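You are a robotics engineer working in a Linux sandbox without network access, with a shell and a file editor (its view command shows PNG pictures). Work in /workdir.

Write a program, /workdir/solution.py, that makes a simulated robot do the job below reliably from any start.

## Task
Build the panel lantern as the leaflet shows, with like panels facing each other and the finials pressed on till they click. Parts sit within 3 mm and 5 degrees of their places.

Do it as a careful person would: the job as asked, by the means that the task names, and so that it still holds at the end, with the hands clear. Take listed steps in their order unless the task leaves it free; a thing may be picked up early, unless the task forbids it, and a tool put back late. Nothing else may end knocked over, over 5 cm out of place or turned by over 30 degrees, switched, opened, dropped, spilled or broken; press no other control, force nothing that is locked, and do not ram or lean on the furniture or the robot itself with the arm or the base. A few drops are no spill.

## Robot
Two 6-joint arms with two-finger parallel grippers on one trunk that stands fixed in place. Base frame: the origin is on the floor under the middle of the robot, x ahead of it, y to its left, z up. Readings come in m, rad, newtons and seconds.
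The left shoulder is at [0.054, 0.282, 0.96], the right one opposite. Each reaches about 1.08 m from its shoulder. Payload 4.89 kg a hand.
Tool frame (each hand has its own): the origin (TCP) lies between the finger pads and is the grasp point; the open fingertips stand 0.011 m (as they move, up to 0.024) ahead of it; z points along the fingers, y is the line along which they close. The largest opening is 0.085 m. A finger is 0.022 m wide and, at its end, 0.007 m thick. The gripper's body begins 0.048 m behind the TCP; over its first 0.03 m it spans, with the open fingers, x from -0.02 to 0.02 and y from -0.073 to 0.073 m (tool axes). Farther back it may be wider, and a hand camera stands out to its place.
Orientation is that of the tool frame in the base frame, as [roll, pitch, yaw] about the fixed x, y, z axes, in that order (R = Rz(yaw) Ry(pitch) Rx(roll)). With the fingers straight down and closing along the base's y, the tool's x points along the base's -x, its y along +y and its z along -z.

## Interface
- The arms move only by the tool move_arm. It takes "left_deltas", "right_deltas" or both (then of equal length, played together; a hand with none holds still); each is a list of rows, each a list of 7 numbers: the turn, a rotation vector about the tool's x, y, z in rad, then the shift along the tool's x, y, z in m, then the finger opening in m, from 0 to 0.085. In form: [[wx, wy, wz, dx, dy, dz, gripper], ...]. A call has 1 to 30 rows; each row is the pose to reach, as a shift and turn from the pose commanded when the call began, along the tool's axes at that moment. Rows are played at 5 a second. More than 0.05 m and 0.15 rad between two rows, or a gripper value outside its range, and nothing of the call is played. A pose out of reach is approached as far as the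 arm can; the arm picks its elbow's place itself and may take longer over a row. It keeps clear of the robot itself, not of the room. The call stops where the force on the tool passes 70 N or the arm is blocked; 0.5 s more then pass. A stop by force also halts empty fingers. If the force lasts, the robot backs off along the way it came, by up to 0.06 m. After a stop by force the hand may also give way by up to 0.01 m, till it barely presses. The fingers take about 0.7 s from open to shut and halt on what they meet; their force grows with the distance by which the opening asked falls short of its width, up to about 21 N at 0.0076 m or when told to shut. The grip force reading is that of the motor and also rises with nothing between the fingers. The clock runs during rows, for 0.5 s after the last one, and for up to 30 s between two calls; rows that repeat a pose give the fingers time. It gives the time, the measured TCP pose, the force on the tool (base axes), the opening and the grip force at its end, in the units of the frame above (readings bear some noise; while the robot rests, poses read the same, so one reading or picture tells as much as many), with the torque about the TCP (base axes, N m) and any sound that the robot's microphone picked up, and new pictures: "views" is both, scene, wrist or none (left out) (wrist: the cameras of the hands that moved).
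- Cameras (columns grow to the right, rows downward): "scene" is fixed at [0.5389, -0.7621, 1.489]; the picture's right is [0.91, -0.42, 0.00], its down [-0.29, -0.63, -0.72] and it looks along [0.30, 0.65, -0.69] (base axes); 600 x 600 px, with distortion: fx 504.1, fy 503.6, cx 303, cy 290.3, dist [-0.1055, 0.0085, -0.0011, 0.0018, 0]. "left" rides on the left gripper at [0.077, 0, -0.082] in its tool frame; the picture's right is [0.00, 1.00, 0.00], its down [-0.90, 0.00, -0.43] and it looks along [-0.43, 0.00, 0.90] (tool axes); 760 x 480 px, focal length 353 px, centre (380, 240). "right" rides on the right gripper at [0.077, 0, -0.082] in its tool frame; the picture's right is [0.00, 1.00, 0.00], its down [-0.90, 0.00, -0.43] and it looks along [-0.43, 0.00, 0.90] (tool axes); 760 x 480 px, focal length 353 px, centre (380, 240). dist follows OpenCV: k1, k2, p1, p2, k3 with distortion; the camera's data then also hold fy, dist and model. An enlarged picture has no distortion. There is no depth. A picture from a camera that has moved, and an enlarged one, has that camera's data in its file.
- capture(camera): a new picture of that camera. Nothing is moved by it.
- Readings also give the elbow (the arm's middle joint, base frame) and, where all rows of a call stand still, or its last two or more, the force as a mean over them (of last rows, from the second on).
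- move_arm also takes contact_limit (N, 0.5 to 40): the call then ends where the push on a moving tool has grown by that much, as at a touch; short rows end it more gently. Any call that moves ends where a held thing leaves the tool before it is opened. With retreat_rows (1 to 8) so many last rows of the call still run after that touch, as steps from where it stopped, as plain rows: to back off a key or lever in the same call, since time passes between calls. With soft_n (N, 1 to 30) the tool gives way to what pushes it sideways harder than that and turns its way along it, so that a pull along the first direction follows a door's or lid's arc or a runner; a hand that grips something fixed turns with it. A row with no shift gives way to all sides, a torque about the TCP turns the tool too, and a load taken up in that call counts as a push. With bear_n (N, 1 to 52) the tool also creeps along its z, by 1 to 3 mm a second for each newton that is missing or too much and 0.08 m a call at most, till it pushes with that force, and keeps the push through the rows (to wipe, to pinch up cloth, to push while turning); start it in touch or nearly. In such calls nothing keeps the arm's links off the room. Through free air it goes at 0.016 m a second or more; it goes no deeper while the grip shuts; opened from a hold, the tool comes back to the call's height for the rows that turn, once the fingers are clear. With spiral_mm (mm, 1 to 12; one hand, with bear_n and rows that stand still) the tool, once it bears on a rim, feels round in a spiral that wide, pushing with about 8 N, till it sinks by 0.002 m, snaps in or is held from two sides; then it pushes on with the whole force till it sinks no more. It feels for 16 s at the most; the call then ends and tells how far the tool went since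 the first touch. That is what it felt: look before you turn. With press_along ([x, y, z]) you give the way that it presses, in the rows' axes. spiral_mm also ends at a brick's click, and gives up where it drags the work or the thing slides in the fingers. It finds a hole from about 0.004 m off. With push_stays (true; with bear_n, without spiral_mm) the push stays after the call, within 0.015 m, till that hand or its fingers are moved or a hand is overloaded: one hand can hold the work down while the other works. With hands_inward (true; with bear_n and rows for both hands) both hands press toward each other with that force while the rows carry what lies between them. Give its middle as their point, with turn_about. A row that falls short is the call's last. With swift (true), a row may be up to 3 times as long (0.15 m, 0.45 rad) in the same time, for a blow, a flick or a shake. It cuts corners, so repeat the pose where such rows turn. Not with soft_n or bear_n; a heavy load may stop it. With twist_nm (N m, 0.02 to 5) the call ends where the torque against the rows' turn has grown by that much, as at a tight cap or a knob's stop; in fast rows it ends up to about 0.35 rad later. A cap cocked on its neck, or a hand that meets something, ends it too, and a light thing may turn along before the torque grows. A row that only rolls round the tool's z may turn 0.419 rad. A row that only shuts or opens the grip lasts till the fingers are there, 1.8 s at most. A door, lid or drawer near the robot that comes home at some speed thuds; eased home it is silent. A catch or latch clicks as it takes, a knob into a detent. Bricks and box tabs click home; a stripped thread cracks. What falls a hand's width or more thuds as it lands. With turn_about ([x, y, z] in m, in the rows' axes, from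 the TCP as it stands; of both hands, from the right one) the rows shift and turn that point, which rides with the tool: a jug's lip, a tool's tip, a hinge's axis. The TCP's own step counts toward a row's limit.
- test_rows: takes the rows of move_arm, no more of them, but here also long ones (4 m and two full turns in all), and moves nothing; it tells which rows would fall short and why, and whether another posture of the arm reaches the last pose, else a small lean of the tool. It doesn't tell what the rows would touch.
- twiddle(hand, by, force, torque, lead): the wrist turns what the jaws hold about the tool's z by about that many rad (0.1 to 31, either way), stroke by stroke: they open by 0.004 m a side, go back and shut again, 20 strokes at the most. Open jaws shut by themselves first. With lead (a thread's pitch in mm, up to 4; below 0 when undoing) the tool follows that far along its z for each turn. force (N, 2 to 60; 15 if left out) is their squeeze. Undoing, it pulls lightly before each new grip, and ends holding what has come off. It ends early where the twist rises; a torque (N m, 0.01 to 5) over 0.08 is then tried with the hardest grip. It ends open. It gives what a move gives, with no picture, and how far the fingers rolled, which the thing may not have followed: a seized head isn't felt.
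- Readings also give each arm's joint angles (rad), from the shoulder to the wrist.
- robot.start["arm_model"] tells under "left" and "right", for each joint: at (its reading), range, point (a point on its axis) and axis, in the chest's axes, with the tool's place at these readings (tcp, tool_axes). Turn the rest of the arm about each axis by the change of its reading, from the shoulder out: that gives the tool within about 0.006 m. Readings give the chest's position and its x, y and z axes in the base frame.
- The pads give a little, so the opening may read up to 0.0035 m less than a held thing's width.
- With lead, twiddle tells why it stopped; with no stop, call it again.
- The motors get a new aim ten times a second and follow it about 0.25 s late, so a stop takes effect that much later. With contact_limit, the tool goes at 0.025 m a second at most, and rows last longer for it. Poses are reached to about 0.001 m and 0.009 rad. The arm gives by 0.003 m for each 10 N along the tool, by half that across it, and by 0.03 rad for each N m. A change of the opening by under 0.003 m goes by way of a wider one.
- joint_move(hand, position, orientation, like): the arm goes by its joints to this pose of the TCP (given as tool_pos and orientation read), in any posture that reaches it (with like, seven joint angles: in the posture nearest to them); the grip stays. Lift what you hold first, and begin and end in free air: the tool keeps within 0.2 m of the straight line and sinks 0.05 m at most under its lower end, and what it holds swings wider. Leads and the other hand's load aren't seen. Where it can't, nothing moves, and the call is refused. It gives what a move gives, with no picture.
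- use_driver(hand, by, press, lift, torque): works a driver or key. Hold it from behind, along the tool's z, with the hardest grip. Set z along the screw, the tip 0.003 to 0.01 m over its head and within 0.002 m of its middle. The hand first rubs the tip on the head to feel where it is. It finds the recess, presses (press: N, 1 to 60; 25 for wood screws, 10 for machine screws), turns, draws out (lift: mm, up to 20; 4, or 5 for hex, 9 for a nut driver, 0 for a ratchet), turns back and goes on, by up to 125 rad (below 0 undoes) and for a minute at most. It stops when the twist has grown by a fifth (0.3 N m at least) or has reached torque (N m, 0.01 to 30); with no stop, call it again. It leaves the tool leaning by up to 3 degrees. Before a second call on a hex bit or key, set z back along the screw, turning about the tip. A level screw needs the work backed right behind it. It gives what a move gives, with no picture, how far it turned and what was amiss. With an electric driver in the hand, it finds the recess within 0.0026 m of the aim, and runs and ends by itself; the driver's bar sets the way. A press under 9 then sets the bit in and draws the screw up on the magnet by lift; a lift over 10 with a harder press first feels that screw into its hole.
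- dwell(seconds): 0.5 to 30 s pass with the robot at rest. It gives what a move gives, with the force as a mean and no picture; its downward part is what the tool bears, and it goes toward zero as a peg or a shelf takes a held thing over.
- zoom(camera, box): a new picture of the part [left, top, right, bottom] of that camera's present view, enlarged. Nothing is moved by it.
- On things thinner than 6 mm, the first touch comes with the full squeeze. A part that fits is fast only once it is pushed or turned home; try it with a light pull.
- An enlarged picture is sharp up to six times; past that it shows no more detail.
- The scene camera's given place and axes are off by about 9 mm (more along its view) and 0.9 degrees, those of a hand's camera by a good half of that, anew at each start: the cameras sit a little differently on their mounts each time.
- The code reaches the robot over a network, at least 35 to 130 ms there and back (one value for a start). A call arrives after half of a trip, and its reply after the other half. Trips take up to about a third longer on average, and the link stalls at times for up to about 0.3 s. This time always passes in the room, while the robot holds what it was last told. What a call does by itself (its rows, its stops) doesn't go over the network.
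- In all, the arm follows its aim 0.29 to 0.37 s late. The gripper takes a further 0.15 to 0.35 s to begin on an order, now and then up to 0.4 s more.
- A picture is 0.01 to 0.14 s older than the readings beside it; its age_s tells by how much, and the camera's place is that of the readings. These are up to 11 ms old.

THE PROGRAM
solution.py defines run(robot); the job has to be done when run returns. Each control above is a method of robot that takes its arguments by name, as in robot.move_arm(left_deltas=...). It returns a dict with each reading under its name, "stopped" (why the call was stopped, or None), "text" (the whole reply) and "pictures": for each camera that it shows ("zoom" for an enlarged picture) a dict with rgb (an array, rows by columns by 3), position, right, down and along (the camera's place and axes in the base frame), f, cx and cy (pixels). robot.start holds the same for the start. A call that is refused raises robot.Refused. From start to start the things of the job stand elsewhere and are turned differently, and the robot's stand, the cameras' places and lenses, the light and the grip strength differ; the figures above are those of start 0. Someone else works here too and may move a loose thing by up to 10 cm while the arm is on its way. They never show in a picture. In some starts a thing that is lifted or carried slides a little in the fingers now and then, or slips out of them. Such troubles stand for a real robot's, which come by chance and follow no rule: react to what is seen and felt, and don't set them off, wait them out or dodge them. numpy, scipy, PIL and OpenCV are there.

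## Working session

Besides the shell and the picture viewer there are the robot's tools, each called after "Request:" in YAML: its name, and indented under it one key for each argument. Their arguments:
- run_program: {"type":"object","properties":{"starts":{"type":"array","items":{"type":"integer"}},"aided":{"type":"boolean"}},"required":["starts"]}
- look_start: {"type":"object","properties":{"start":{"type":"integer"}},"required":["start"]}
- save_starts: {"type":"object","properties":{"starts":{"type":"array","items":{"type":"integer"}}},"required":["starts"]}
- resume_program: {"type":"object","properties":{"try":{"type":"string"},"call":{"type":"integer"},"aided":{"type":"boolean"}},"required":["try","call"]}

Start 0 reads:
t: 0.0
left_tool_pos: [0.6527, 0.2582, 1.0234]
left_orientation: [3.141, 0.0, 3.141]
left_wrist_force: [-0.3, 0.2, -0.5]
left_ft_torque: [-0.02, 0.03, -0.01]
left_gripper_width: 0.0853
left_grasp_force: 0.0
left_joint angles: [0.045, 0.288, 0.0, 1.545, 1.834, 1.571, 0.045]
left_elbow: [0.1799, 0.4091, 1.3654]
right_tool_pos: [0.5926, -0.2843, 1.0062]
right_orientation: [3.141, 0.0, -3.141]
right_wrist_force: [-0.5, 0.4, -0.8]
right_ft_torque: [-0.01, 0.01, 0.0]
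right_gripper_width: 0.0852
right_grasp_force: 0.1
right_joint angles: [0.003, 0.152, 0.0, 1.763, 1.913, 1.571, 0.003]
right_elbow: [0.1222, -0.4119, 1.3798]
chest position: [-0.0001, -0.0003, 0.9602]
chest axes: [[1.0, -0.0004, 0.0], [0.0004, 1.0, 0.0], [0.0, 0.0, 1.0]]
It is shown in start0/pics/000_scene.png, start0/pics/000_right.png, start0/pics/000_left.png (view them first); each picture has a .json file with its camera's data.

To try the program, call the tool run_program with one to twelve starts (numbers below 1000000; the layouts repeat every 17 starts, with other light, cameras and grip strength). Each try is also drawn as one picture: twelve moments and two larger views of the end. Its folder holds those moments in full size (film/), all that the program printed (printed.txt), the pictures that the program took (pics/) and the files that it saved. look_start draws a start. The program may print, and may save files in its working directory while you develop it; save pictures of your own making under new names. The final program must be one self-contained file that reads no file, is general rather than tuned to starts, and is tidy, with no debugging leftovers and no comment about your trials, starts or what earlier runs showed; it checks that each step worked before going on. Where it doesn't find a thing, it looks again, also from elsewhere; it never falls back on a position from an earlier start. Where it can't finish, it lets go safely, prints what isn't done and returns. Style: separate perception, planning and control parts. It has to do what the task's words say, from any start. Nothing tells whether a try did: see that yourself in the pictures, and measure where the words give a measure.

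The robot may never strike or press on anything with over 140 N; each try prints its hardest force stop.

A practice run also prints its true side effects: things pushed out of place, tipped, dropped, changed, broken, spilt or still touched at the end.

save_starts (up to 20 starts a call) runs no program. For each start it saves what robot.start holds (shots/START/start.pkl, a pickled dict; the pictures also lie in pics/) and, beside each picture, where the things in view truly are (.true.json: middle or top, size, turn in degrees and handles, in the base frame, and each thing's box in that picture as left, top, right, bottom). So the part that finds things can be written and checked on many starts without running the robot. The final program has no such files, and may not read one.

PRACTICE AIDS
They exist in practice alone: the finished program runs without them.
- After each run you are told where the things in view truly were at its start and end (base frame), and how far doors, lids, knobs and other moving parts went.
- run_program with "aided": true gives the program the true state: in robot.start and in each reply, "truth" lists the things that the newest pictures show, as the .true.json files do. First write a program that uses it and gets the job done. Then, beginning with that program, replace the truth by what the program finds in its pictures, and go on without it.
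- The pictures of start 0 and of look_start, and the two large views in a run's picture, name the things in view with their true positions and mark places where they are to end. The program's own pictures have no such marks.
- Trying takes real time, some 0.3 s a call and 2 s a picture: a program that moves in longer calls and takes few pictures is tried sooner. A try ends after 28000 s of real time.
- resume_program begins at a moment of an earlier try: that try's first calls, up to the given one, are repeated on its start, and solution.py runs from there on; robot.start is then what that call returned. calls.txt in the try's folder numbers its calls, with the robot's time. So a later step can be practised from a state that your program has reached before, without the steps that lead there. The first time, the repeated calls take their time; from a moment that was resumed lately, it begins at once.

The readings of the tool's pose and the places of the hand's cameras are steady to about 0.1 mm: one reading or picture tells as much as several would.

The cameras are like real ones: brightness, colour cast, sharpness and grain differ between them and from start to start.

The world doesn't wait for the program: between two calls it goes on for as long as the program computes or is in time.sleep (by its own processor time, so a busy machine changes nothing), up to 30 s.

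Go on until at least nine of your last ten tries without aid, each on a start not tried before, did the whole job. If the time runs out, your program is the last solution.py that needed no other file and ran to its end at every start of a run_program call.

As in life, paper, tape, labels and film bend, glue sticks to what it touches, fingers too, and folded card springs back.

```bash
cd /workdir; ls -laR . | head -50; cat start0/pics/*.json; nproc; free -g; python3 -V
```

```text
.:
total 16
drwxr-xr-x  4 agent agent 4096 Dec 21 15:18 .
drwxr-xr-x 22 root  root  4096 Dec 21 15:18 ..
drwxr-xr-x  2 agent agent 4096 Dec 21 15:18 pics
drwxr-xr-x  3 agent agent 4096 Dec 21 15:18 start0

./pics:
total 8
drwxr-xr-x 2 agent agent 4096 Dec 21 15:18 .
drwxr-xr-x 4 agent agent 4096 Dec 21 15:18 ..

./start0:
total 12
drwxr-xr-x 3 agent agent 4096 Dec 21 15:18 .
drwxr-xr-x 4 agent agent 4096 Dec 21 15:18 ..
drwxr-xr-x 2 agent agent 4096 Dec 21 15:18 pics

./start0/pics:
total 1316
drwxr-xr-x 2 agent agent   4096 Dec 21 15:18 .
drwxr-xr-x 3 agent agent   4096 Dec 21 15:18 ..
-rw-r--r-- 1 agent agent    194 Jan  1  1970 000_left.json
-rw-r--r-- 1 agent agent 405157 Jan  1  1970 000_left.png
-rw-r--r-- 1 agent agent    196 Jan  1  1970 000_right.json
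-rw-r--r-- 1 agent agent 424513 Jan  1  1970 000_right.png
-rw-r--r-- 1 agent agent    276 Jan  1  1970 000_scene.json
-rw-r--r-- 1 agent agent 494159 Jan  1  1970 000_scene.png
{"position": [0.576, 0.2585, 1.1036], "right": [0.0005, 1.0, 0.0006], "down": [0.9025, -0.0007, 0.4307], "along": [0.4307, 0.0004, -0.9025], "f": 353.0, "cx": 380.0, "cy": 240.0, "age_s": 0.038}{"position": [0.5149, -0.2843, 1.0872], "right": [0.0006, 1.0, 0.0007], "down": [0.9026, -0.0009, 0.4305], "along": [0.4305, 0.0005, -0.9026], "f": 353.0, "cx": 380.0, "cy": 240.0, "age_s": 0.049}{"position": [0.5389, -0.7621, 1.489], "right": [0.907, -0.4212, 0.0], "down": [-0.2916, -0.6279, -0.7216], "along": [0.3039, 0.6545, -0.6923], "f": 504.1, "cx": 303.0, "cy": 290.3, "fy": 503.6, "dist": [-0.1055, 0.0085, -0.0011, 0.0018, 0], "model": "radial", "age_s": 0.063}2
               total        used        free      shared  buff/cache   available
Mem:               3           0           3           0           0           3
Swap:              0           0           0
Python 3.13.15
```

View /workdir/start0/pics/000_scene.png

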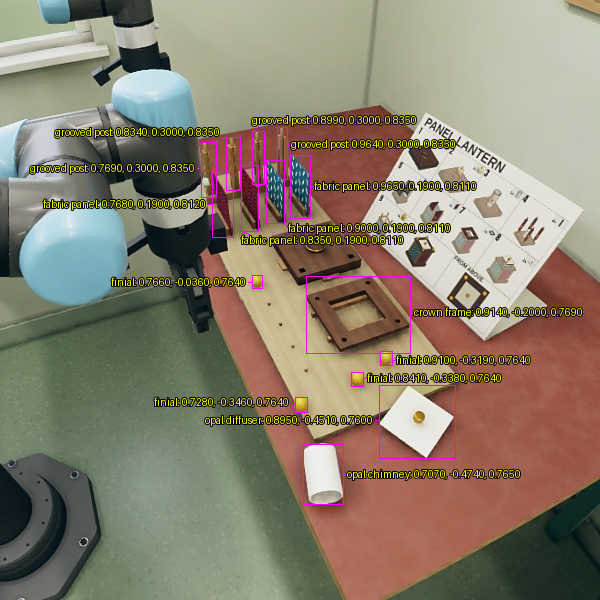

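View /workdir/start0/pics/000_right.png

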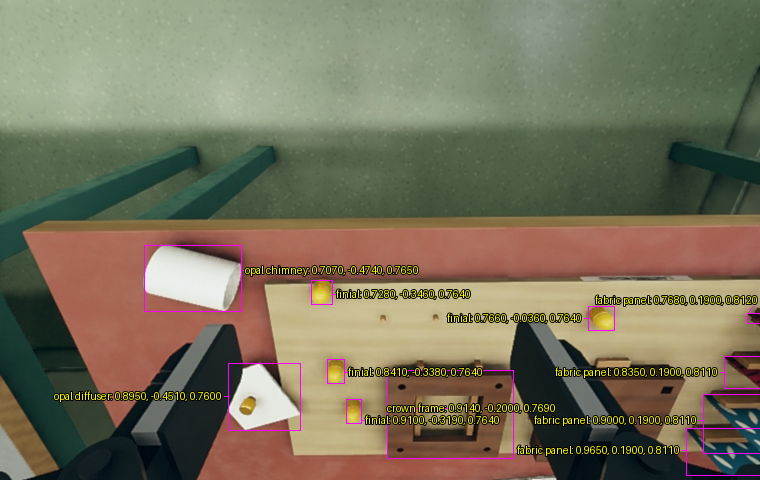

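View /workdir/start0/pics/000_left.png

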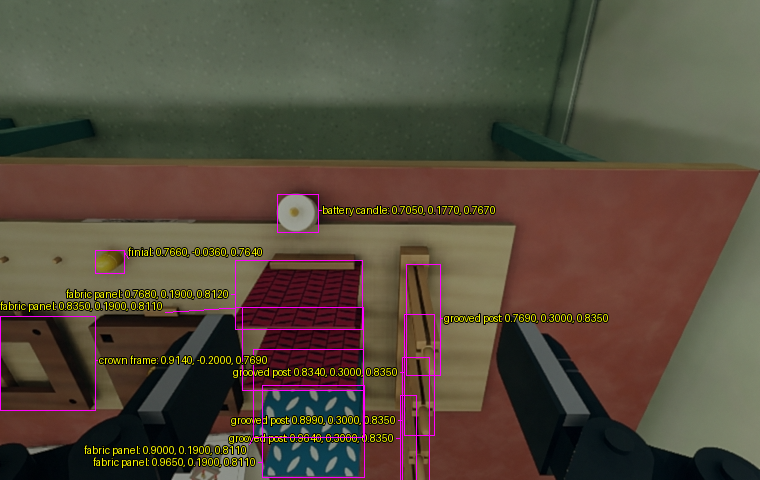

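Request:
save_starts:
  starts: [0,1,2,3,4,5,6,7,8,9,10,11,12,13,14,15,16]

```text
shots/0: start.pkl, pics/000_scene.true.json, pics/000_right.true.json, pics/000_left.true.json
shots/1: start.pkl, pics/000_scene.true.json, pics/000_right.true.json, pics/000_left.true.json
shots/2: start.pkl, pics/000_scene.true.json, pics/000_right.true.json, pics/000_left.true.json
shots/3: start.pkl, pics/000_scene.true.json, pics/000_right.true.json, pics/000_left.true.json
shots/4: start.pkl, pics/000_scene.true.json, pics/000_right.true.json, pics/000_left.true.json
shots/5: start.pkl, pics/000_scene.true.json, pics/000_right.true.json, pics/000_left.true.json
shots/6: start.pkl, pics/000_scene.true.json, pics/000_right.true.json, pics/000_left.true.json
shots/7: start.pkl, pics/000_scene.true.json, pics/000_right.true.json, pics/000_left.true.json
shots/8: start.pkl, pics/000_scene.true.json, pics/000_right.true.json, pics/000_left.true.json
shots/9: start.pkl, pics/000_scene.true.json, pics/000_right.true.json, pics/000_left.true.json
shots/10: start.pkl, pics/000_scene.true.json, pics/000_right.true.json, pics/000_left.true.json
shots/11: start.pkl, pics/000_scene.true.json, pics/000_right.true.json, pics/000_left.true.json
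shots/12: start.pkl, pics/000_scene.true.json, pics/000_right.true.json, pics/000_left.true.json
shots/13: start.pkl, pics/000_scene.true.json, pics/000_right.true.json, pics/000_left.true.json
shots/14: start.pkl, pics/000_scene.true.json, pics/000_right.true.json, pics/000_left.true.json
shots/15: start.pkl, pics/000_scene.true.json, pics/000_right.true.json, pics/000_left.true.json
shots/16: start.pkl, pics/000_scene.true.json, pics/000_right.true.json, pics/000_left.true.json
```

```bash
cd /workdir; ls -R shots/0; cat shots/0/pics/000_scene.true.json; echo; cat shots/0/pics/000_left.true.json; python3 -c "
import pickle
d=pickle.load(open('shots/0/start.pkl','rb'))
for k,v in d.items():
    if k=='pictures':
        for c,p in v.items(): print(c,{a:(b if a!='rgb' else b.shape) for a,b in p.items()})
    else: print(k,':',v)
"; pip list 2>/dev/null
```

```text
shots/0:
pics
start.pkl

shots/0/pics:
000_left.json
000_left.png
000_left.true.json
000_right.json
000_right.png
000_right.true.json
000_scene.json
000_scene.png
000_scene.true.json
{"time_s": 0.0, "things": [{"name": "battery candle", "centre": [0.705, 0.177, 0.767], "size": [0.038, 0.038, 0.043], "yaw": 114.0, "tilt": 25, "foot_top_z": [0.737, 0.797]}, {"name": "opal chimney", "centre": [0.707, -0.474, 0.765], "size": [0.05, 0.05, 0.075], "yaw": 162.0, "tilt": 90, "foot_top_z": [0.732, 0.798], "box": [303, 444, 343, 504]}, {"name": "grooved post", "centre": [0.769, 0.3, 0.835], "size": [0.018, 0.018, 0.162], "yaw": -90.0, "tilt": 0, "foot_top_z": [0.754, 0.916], "box": [201, 142, 216, 197]}, {"name": "grooved post", "centre": [0.834, 0.3, 0.835], "size": [0.018, 0.018, 0.162], "yaw": -90.0, "tilt": 0, "foot_top_z": [0.754, 0.916], "box": [226, 137, 240, 190]}, {"name": "grooved post", "centre": [0.899, 0.3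, 0.835], "size": [0.018, 0.018, 0.162], "yaw": -90.0, "tilt": 0, "foot_top_z": [0.754, 0.916], "box": [252, 131, 264, 184]}, {"name": "grooved post", "centre": [0.964, 0.3, 0.835], "size": [0.018, 0.018, 0.162], "yaw": -90.0, "tilt": 0, "foot_top_z": [0.754, 0.916], "box": [277, 127, 287, 179]}, {"name": "fabric panel", "centre": [0.9, 0.19, 0.811], "size": [0.105, 0.002, 0.119], "yaw": -90.0, "tilt": 1, "foot_top_z": [0.752, 0.871], "box": [266, 160, 284, 223]}, {"name": "fabric panel", "centre": [0.768, 0.19, 0.812], "size": [0.105, 0.002, 0.119], "yaw": -90.0, "tilt": 1, "foot_top_z": [0.752, 0.871], "box": [212, 171, 233, 237]}, {"name": "fabric panel", "centre": [0.965, 0.19, 0.811], "size": [0.105, 0.002, 0.119], "yaw": -90.0, "tilt": 1, "foot_top_z": [0.752, 0.871], "box": [290, 155, 310, 218]}, {"name": "fabric panel", "centre": [0.835, 0.19, 0.811], "size": [0.105, 0.002, 0.119], "yaw": -90.0, "tilt": 1, "foot_top_z": [0.752, 0.871], "box": [241, 165, 258, 231]}, {"name": "crown frame", "centre": [0.914, -0.2, 0.769], "size": [0.15, 0.15, 0.01], "yaw": -90.0, "tilt": 0, "foot_top_z": [0.764, 0.774], "box": [306, 276, 410, 353]}, {"name": "opal diffuser", "centre": [0.895, -0.451, 0.76], "size": [0.092, 0.092, 0.027], "yaw": 117.0, "tilt": 7, "foot_top_z": [0.739, 0.782], "box": [379, 385, 455, 458]}, {"name": "finial", "centre": [0.728, -0.346, 0.764], "size": [0.02, 0.02, 0.025], "yaw": -95.0, "tilt": 0, "foot_top_z": [0.752, 0.777], "box": [295, 397, 307, 412]}, {"name": "finial", "centre": [0.766, -0.036, 0.764], "size": [0.02, 0.02, 0.025], "yaw": 123.0, "tilt": 0, "foot_top_z": [0.752, 0.777], "box": [252, 275, 262, 288]}, {"name": "finial", "centre": [0.841, -0.338, 0.764], "size": [0.02, 0.02, 0.025], "yaw": 104.0, "tilt": 0, "foot_top_z": [0.752, 0.777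], "box": [351, 372, 363, 386]}, {"name": "finial", "centre": [0.91, -0.319, 0.764], "size": [0.02, 0.02, 0.025], "yaw": -122.0, "tilt": 0, "foot_top_z": [0.752, 0.777], "box": [380, 351, 392, 365]}]}
{"time_s": 0.0, "things": [{"name": "battery candle", "centre": [0.705, 0.177, 0.767], "size": [0.038, 0.038, 0.043], "yaw": 114.0, "tilt": 25, "foot_top_z": [0.737, 0.797], "box": [277, 194, 318, 232]}, {"name": "opal chimney", "centre": [0.707, -0.474, 0.765], "size": [0.05, 0.05, 0.075], "yaw": 162.0, "tilt": 90, "foot_top_z": [0.732, 0.798]}, {"name": "grooved post", "centre": [0.769, 0.3, 0.835], "size": [0.018, 0.018, 0.162], "yaw": -90.0, "tilt": 0, "foot_top_z": [0.754, 0.916], "box": [406, 264, 440, 375]}, {"name": "grooved post", "centre": [0.834, 0.3, 0.835], "size": [0.018, 0.018, 0.162], "yaw": -90.0, "tilt": 0, "foot_top_z": [0.754, 0.916], "box": [404, 314, 434, 435]}, {"name": "grooved post", "centre": [0.899, 0.3, 0.835], "size": [0.018, 0.018, 0.162], "yaw": -90.0, "tilt": 0, "foot_top_z": [0.754, 0.916], "box": [402, 357, 429, 480]}, {"name": "grooved post", "centre": [0.964, 0.3, 0.835], "size": [0.018, 0.018, 0.162], "yaw": -90.0, "tilt": 0, "foot_top_z": [0.754, 0.916], "box": [400, 395, 416, 480]}, {"name": "fabric panel", "centre": [0.9, 0.19, 0.811], "size": [0.105, 0.002, 0.119], "yaw": -90.0, "tilt": 1, "foot_top_z": [0.752, 0.871], "box": [253, 349, 363, 437]}, {"name": "fabric panel", "centre": [0.768, 0.19, 0.812], "size": [0.105, 0.002, 0.119], "yaw": -90.0, "tilt": 1, "foot_top_z": [0.752, 0.871], "box": [235, 260, 362, 329]}, {"name": "fabric panel", "centre": [0.965, 0.19, 0.811], "size": [0.105, 0.002, 0.119], "yaw": -90.0, "tilt": 1, "foot_top_z": [0.752, 0.871], "box": [262, 385, 364, 477]}, {"name": "fabric panel", "centre": [0.835, 0.19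, 0.811], "size": [0.105, 0.002, 0.119], "yaw": -90.0, "tilt": 1, "foot_top_z": [0.752, 0.871], "box": [242, 307, 363, 390]}, {"name": "crown frame", "centre": [0.914, -0.2, 0.769], "size": [0.15, 0.15, 0.01], "yaw": -90.0, "tilt": 0, "foot_top_z": [0.764, 0.774], "box": [0, 316, 95, 410]}, {"name": "opal diffuser", "centre": [0.895, -0.451, 0.76], "size": [0.092, 0.092, 0.027], "yaw": 117.0, "tilt": 7, "foot_top_z": [0.739, 0.782]}, {"name": "finial", "centre": [0.728, -0.346, 0.764], "size": [0.02, 0.02, 0.025], "yaw": -95.0, "tilt": 0, "foot_top_z": [0.752, 0.777]}, {"name": "finial", "centre": [0.766, -0.036, 0.764], "size": [0.02, 0.02, 0.025], "yaw": 123.0, "tilt": 0, "foot_top_z": [0.752, 0.777], "box": [95, 250, 124, 273]}, {"name": "finial", "centre": [0.841, -0.338, 0.764], "size": [0.02, 0.02, 0.025], "yaw": 104.0, "tilt": 0, "foot_top_z": [0.752, 0.777]}, {"name": "finial", "centre": [0.91, -0.319, 0.764], "size": [0.02, 0.02, 0.025], "yaw": -122.0, "tilt": 0, "foot_top_z": [0.752, 0.777]}]}stopped : None
text : t: 0.0
left_tool_pos: [0.6527, 0.2582, 1.0234]
left_orientation: [3.141, 0.0, 3.141]
left_wrist_force: [-0.3, 0.2, -0.5]
left_ft_torque: [-0.02, 0.03, -0.01]
left_gripper_width: 0.0853
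left_grasp_force: 0.0
left_joint angles: [0.045, 0.288, 0.0, 1.545, 1.834, 1.571, 0.045]
left_elbow: [0.1799, 0.4091, 1.3654]
right_tool_pos: [0.5926, -0.2843, 1.0062]
right_orientation: [3.141, 0.0, -3.141]
right_wrist_force: [-0.5, 0.4, -0.8]
right_ft_torque: [-0.01, 0.01, 0.0]
right_gripper_width: 0.0852
right_grasp_force: 0.1
right_joint angles: [0.003, 0.152, 0.0, 1.763, 1.913, 1.571, 0.003]
right_elbow: [0.1222, -0.4119, 1.3798]
chest position: [-0.0001, -0.0003, 0.9602]
chest axes: [[1.0, -0.0004, 0.0], [0.0004, 1.0, 0.0], [0.0, 0.0, 1.0]]
t : 0.0
left_tool_pos : [0.6527, 0.2582, 1.0234]
left_orientation : [3.141, 0.0, 3.141]
left_wrist_force : [-0.3, 0.2, -0.5]
left_ft_torque : [-0.02, 0.03, -0.01]
left_gripper_width : 0.0853
left_grasp_force : 0.0
left_joint angles : [0.045, 0.288, 0.0, 1.545, 1.834, 1.571, 0.045]
left_elbow : [0.1799, 0.4091, 1.3654]
right_tool_pos : [0.5926, -0.2843, 1.0062]
right_orientation : [3.141, 0.0, -3.141]
right_wrist_force : [-0.5, 0.4, -0.8]
right_ft_torque : [-0.01, 0.01, 0.0]
right_gripper_width : 0.0852
right_grasp_force : 0.1
right_joint angles : [0.003, 0.152, 0.0, 1.763, 1.913, 1.571, 0.003]
right_elbow : [0.1222, -0.4119, 1.3798]
chest position : [-0.0001, -0.0003, 0.9602]
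chest axes : [[1.0, -0.0004, 0.0], [0.0004, 1.0, 0.0], [0.0, 0.0, 1.0]]
scene {'position': array([ 0.5389, -0.7621,  1.489 ]), 'right': array([ 0.907 , -0.4212,  0.    ]), 'down': array([-0.2916, -0.6279, -0.7216]), 'along': array([ 0.3039,  0.6545, -0.6923]), 'f': 504.1, 'cx': 303.0, 'cy': 290.3, 'fy': 503.6, 'dist': array([-0.1055,  0.0085, -0.0011,  0.0018,  0.    ]), 'model': 'radial', 'age_s': 0.063, 'rgb': (600, 600, 3)}
right {'position': array([ 0.5149, -0.2843,  1.0872]), 'right': array([6.e-04, 1.e+00, 7.e-04]), 'down': array([ 9.026e-01, -9.000e-04,  4.305e-01]), 'along': array([ 4.305e-01,  5.000e-04, -9.026e-01]), 'f': 353.0, 'cx': 380.0, 'cy': 240.0, 'age_s': 0.049, 'rgb': (480, 760, 3)}
left {'position': array([0.576 , 0.2585, 1.1036]), 'right': array([5.e-04, 1.e+00, 6.e-04]), 'down': array([ 9.025e-01, -7.000e-04,  4.307e-01]), 'along': array([ 4.307e-01,  4.000e-04, -9.025e-01]), 'f': 353.0, 'cx': 380.0, 'cy': 240.0, 'age_s': 0.038, 'rgb': (480, 760, 3)}
arm_model : {'left': {'at': [0.04625, 0.28815, 0.0, 1.54531, 1.83364, 1.5708, 0.04573], 'range': [[-2.96706, 2.96706], [-1.65806, 1.95477], [0.0, 0.0], [0.03491, 2.86234], [-1.15192, 4.76475], [-2.96706, 2.96706], [-3.05433, 3.05433]], 'point': [[0.06, 0.42, 0.0], [0.0536, 0.2821, 0.0], [0.0536, 0.2821, 0.0], [0.1803, 0.4074, 0.4075], [0.5585, 0.3899, 0.3057], [0.5526, 0.2631, 0.3057], [0.6525, 0.2585, 0.2057]], 'axis': [[0.0, 0.0, -1.0], [0.0462, 0.9989, 0.0], [0.0, 0.0, 0.0], [0.0462, 0.9989, 0.0], [-0.0462, -0.9989, 0.0], [0.9989, -0.0462, 0.0], [0.0, 0.0, 1.0]], 'slides': [False, False, False, False, False, False, False], 'tcp': [0.6525, 0.2584, 0.0636], 'tool_axes': [[-1.0, 0.0004, 0.0], [0.0004, 1.0, 0.0], [0.0, 0.0, -1.0]]}, 'right': {'at': [0.00314, 0.15132, 0.0, 1.76243, 1.91358, 1.5708, 0.00349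], 'range': [[-2.96706, 2.96706], [-1.65806, 1.95477], [0.0, 0.0], [0.03491, 2.86234], [-1.15192, 4.76475], [-2.96706, 2.96706], [-3.05433, 3.05433]], 'point': [[0.06, -0.42, 0.0], [0.0596, -0.282, 0.0], [0.0596, -0.282, 0.0], [0.124, -0.4128, 0.4201], [0.4932, -0.4117, 0.2884], [0.4928, -0.2847, 0.2884], [0.5928, -0.2844, 0.1884]], 'axis': [[0.0, 0.0, 1.0], [-0.0031, 1.0, 0.0], [0.0, 0.0, 0.0], [-0.0031, 1.0, 0.0], [0.0031, -1.0, 0.0], [-1.0, -0.0031, 0.0], [0.0, -0.0001, -1.0]], 'slides': [False, False, False, False, False, False, False], 'tcp': [0.5928, -0.2844, 0.0463], 'tool_axes': [[-1.0, 0.0004, 0.0], [0.0004, 1.0, -0.0001], [0.0, -0.0001, -1.0]]}}
```

```bash
cd /workdir; python3 -c "
import cv2, scipy, numpy, PIL; print(cv2.__version__, scipy.__version__, numpy.__version__, PIL.__version__)
import importlib
for m in ['matplotlib','sklearn','skimage','numba','torch']:
    try: importlib.import_module(m); print(m,'ok')
    except Exception as e: print(m,'no')
"
mkdir -p work; python3 - <<'E'
import pickle, numpy as np, cv2
ims=[]
for s in range(17):
    d=pickle.load(open(f'shots/{s}/start.pkl','rb'))
    im=d['pictures']['scene']['rgb'][:,:,::-1].copy()
    cv2.putText(im,str(s),(10,30),0,1,(0,0,255),2)
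    ims.append(im)
    print(s,d['left_tool_pos'],d['right_tool_pos'],d['pictures']['scene']['position'], d['chest position'], d['pictures']['left']['f'], d['pictures']['right']['f'])
ims.append(np.zeros_like(ims[0]))
for k in range(3):
    cv2.imwrite(f'work/m{k}.png',np.vstack([np.hstack(ims[6*k:6*k+3]),np.hstack(ims[6*k+3:6*k+6])]))
E
```

```text
4.12.0 1.16.1 2.3.5 12.3.0
matplotlib no
sklearn no
skimage no
numba no
torch no
0 [0.6527, 0.2582, 1.0234] [0.5926, -0.2843, 1.0062] [ 0.5389 -0.7621  1.489 ] [-0.0001, -0.0003, 0.9602] 353.0 353.0
1 [0.6403, 0.2867, 1.0285] [0.5956, -0.264, 1.0375] [ 0.6945 -0.6719  1.566 ] [0.0, -0.0, 0.9601] 353.0 353.0
2 [0.6618, 0.3275, 1.0511] [0.5232, -0.2, 1.0799] [ 0.4187 -0.669   1.5448] [0.0001, 0.0001, 0.9601] 353.0 353.0
3 [0.5032, 0.2472, 1.0402] [0.5593, -0.1989, 0.9992] [0.4599 0.5802 1.5316] [0.0002, -0.0, 0.96] 353.0 353.0
4 [0.5457, 0.1278, 1.0845] [0.6221, -0.3279, 1.0501] [ 0.2197 -0.7678  1.3704] [0.0001, 0.0002, 0.96] 353.0 353.0
5 [0.6349, 0.3722, 1.0028] [0.5836, -0.1995, 1.0151] [0.5976 0.6036 1.6484] [-0.0002, -0.0, 0.9601] 353.0 353.0
6 [0.5722, 0.1639, 1.0812] [0.5696, -0.2963, 1.0841] [0.7627 0.5455 1.6528] [-0.0002, 0.0, 0.9603] 353.0 353.0
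7 [0.5852, 0.3214, 1.0303] [0.5465, -0.1242, 1.0547] [ 0.4383 -1.1295  1.574 ] [-0.0001, 0.0, 0.96] 353.0 353.0
8 [0.5008, 0.389, 1.0915] [0.6349, -0.104, 1.0305] [0.425  0.7529 1.3668] [0.0001, -0.0001, 0.9602] 353.0 353.0
9 [0.6497, 0.2796, 1.0856] [0.5245, -0.1982, 1.0056] [ 0.3636 -0.8596  1.4668] [-0.0002, 0.0, 0.9602] 353.0 353.0
10 [0.5469, 0.2904, 1.0804] [0.6219, -0.1968, 1.1044] [ 0.6128 -0.9805  1.8055] [-0.0, -0.0, 0.9599] 353.0 353.0
11 [0.5413, 0.3559, 0.9953] [0.6322, -0.1318, 1.0102] [0.5376 0.6839 1.4162] [-0.0, -0.0001, 0.96] 353.0 353.0
12 [0.5318, 0.2742, 1.0529] [0.6042, -0.2389, 1.007] [0.514  0.3861 1.6538] [-0.0001, -0.0001, 0.9601] 353.0 353.0
13 [0.6112, 0.2695, 1.0175] [0.5242, -0.1981, 1.0972] [0.7811 0.5305 1.6147] [0.0, -0.0, 0.96] 353.0 353.0
14 [0.392, 0.6232, 1.0482] [0.5595, -0.2032, 1.0343] [0.4361 0.123  1.9378] [-0.0, 0.0001, 0.9601] 353.0 353.0
15 [0.5313, 0.4042, 1.0256] [0.558, -0.0534, 1.0551] [ 0.6887 -1.0438  1.7533] [0.0001, -0.0001, 0.9601] 353.0 353.0
16 [0.3643, 0.6566, 1.0229] [0.5457, -0.128, 1.0643] [ 0.6582 -0.7665  1.4964] [0.0001, -0.0002, 0.9601] 353.0 353.0
```

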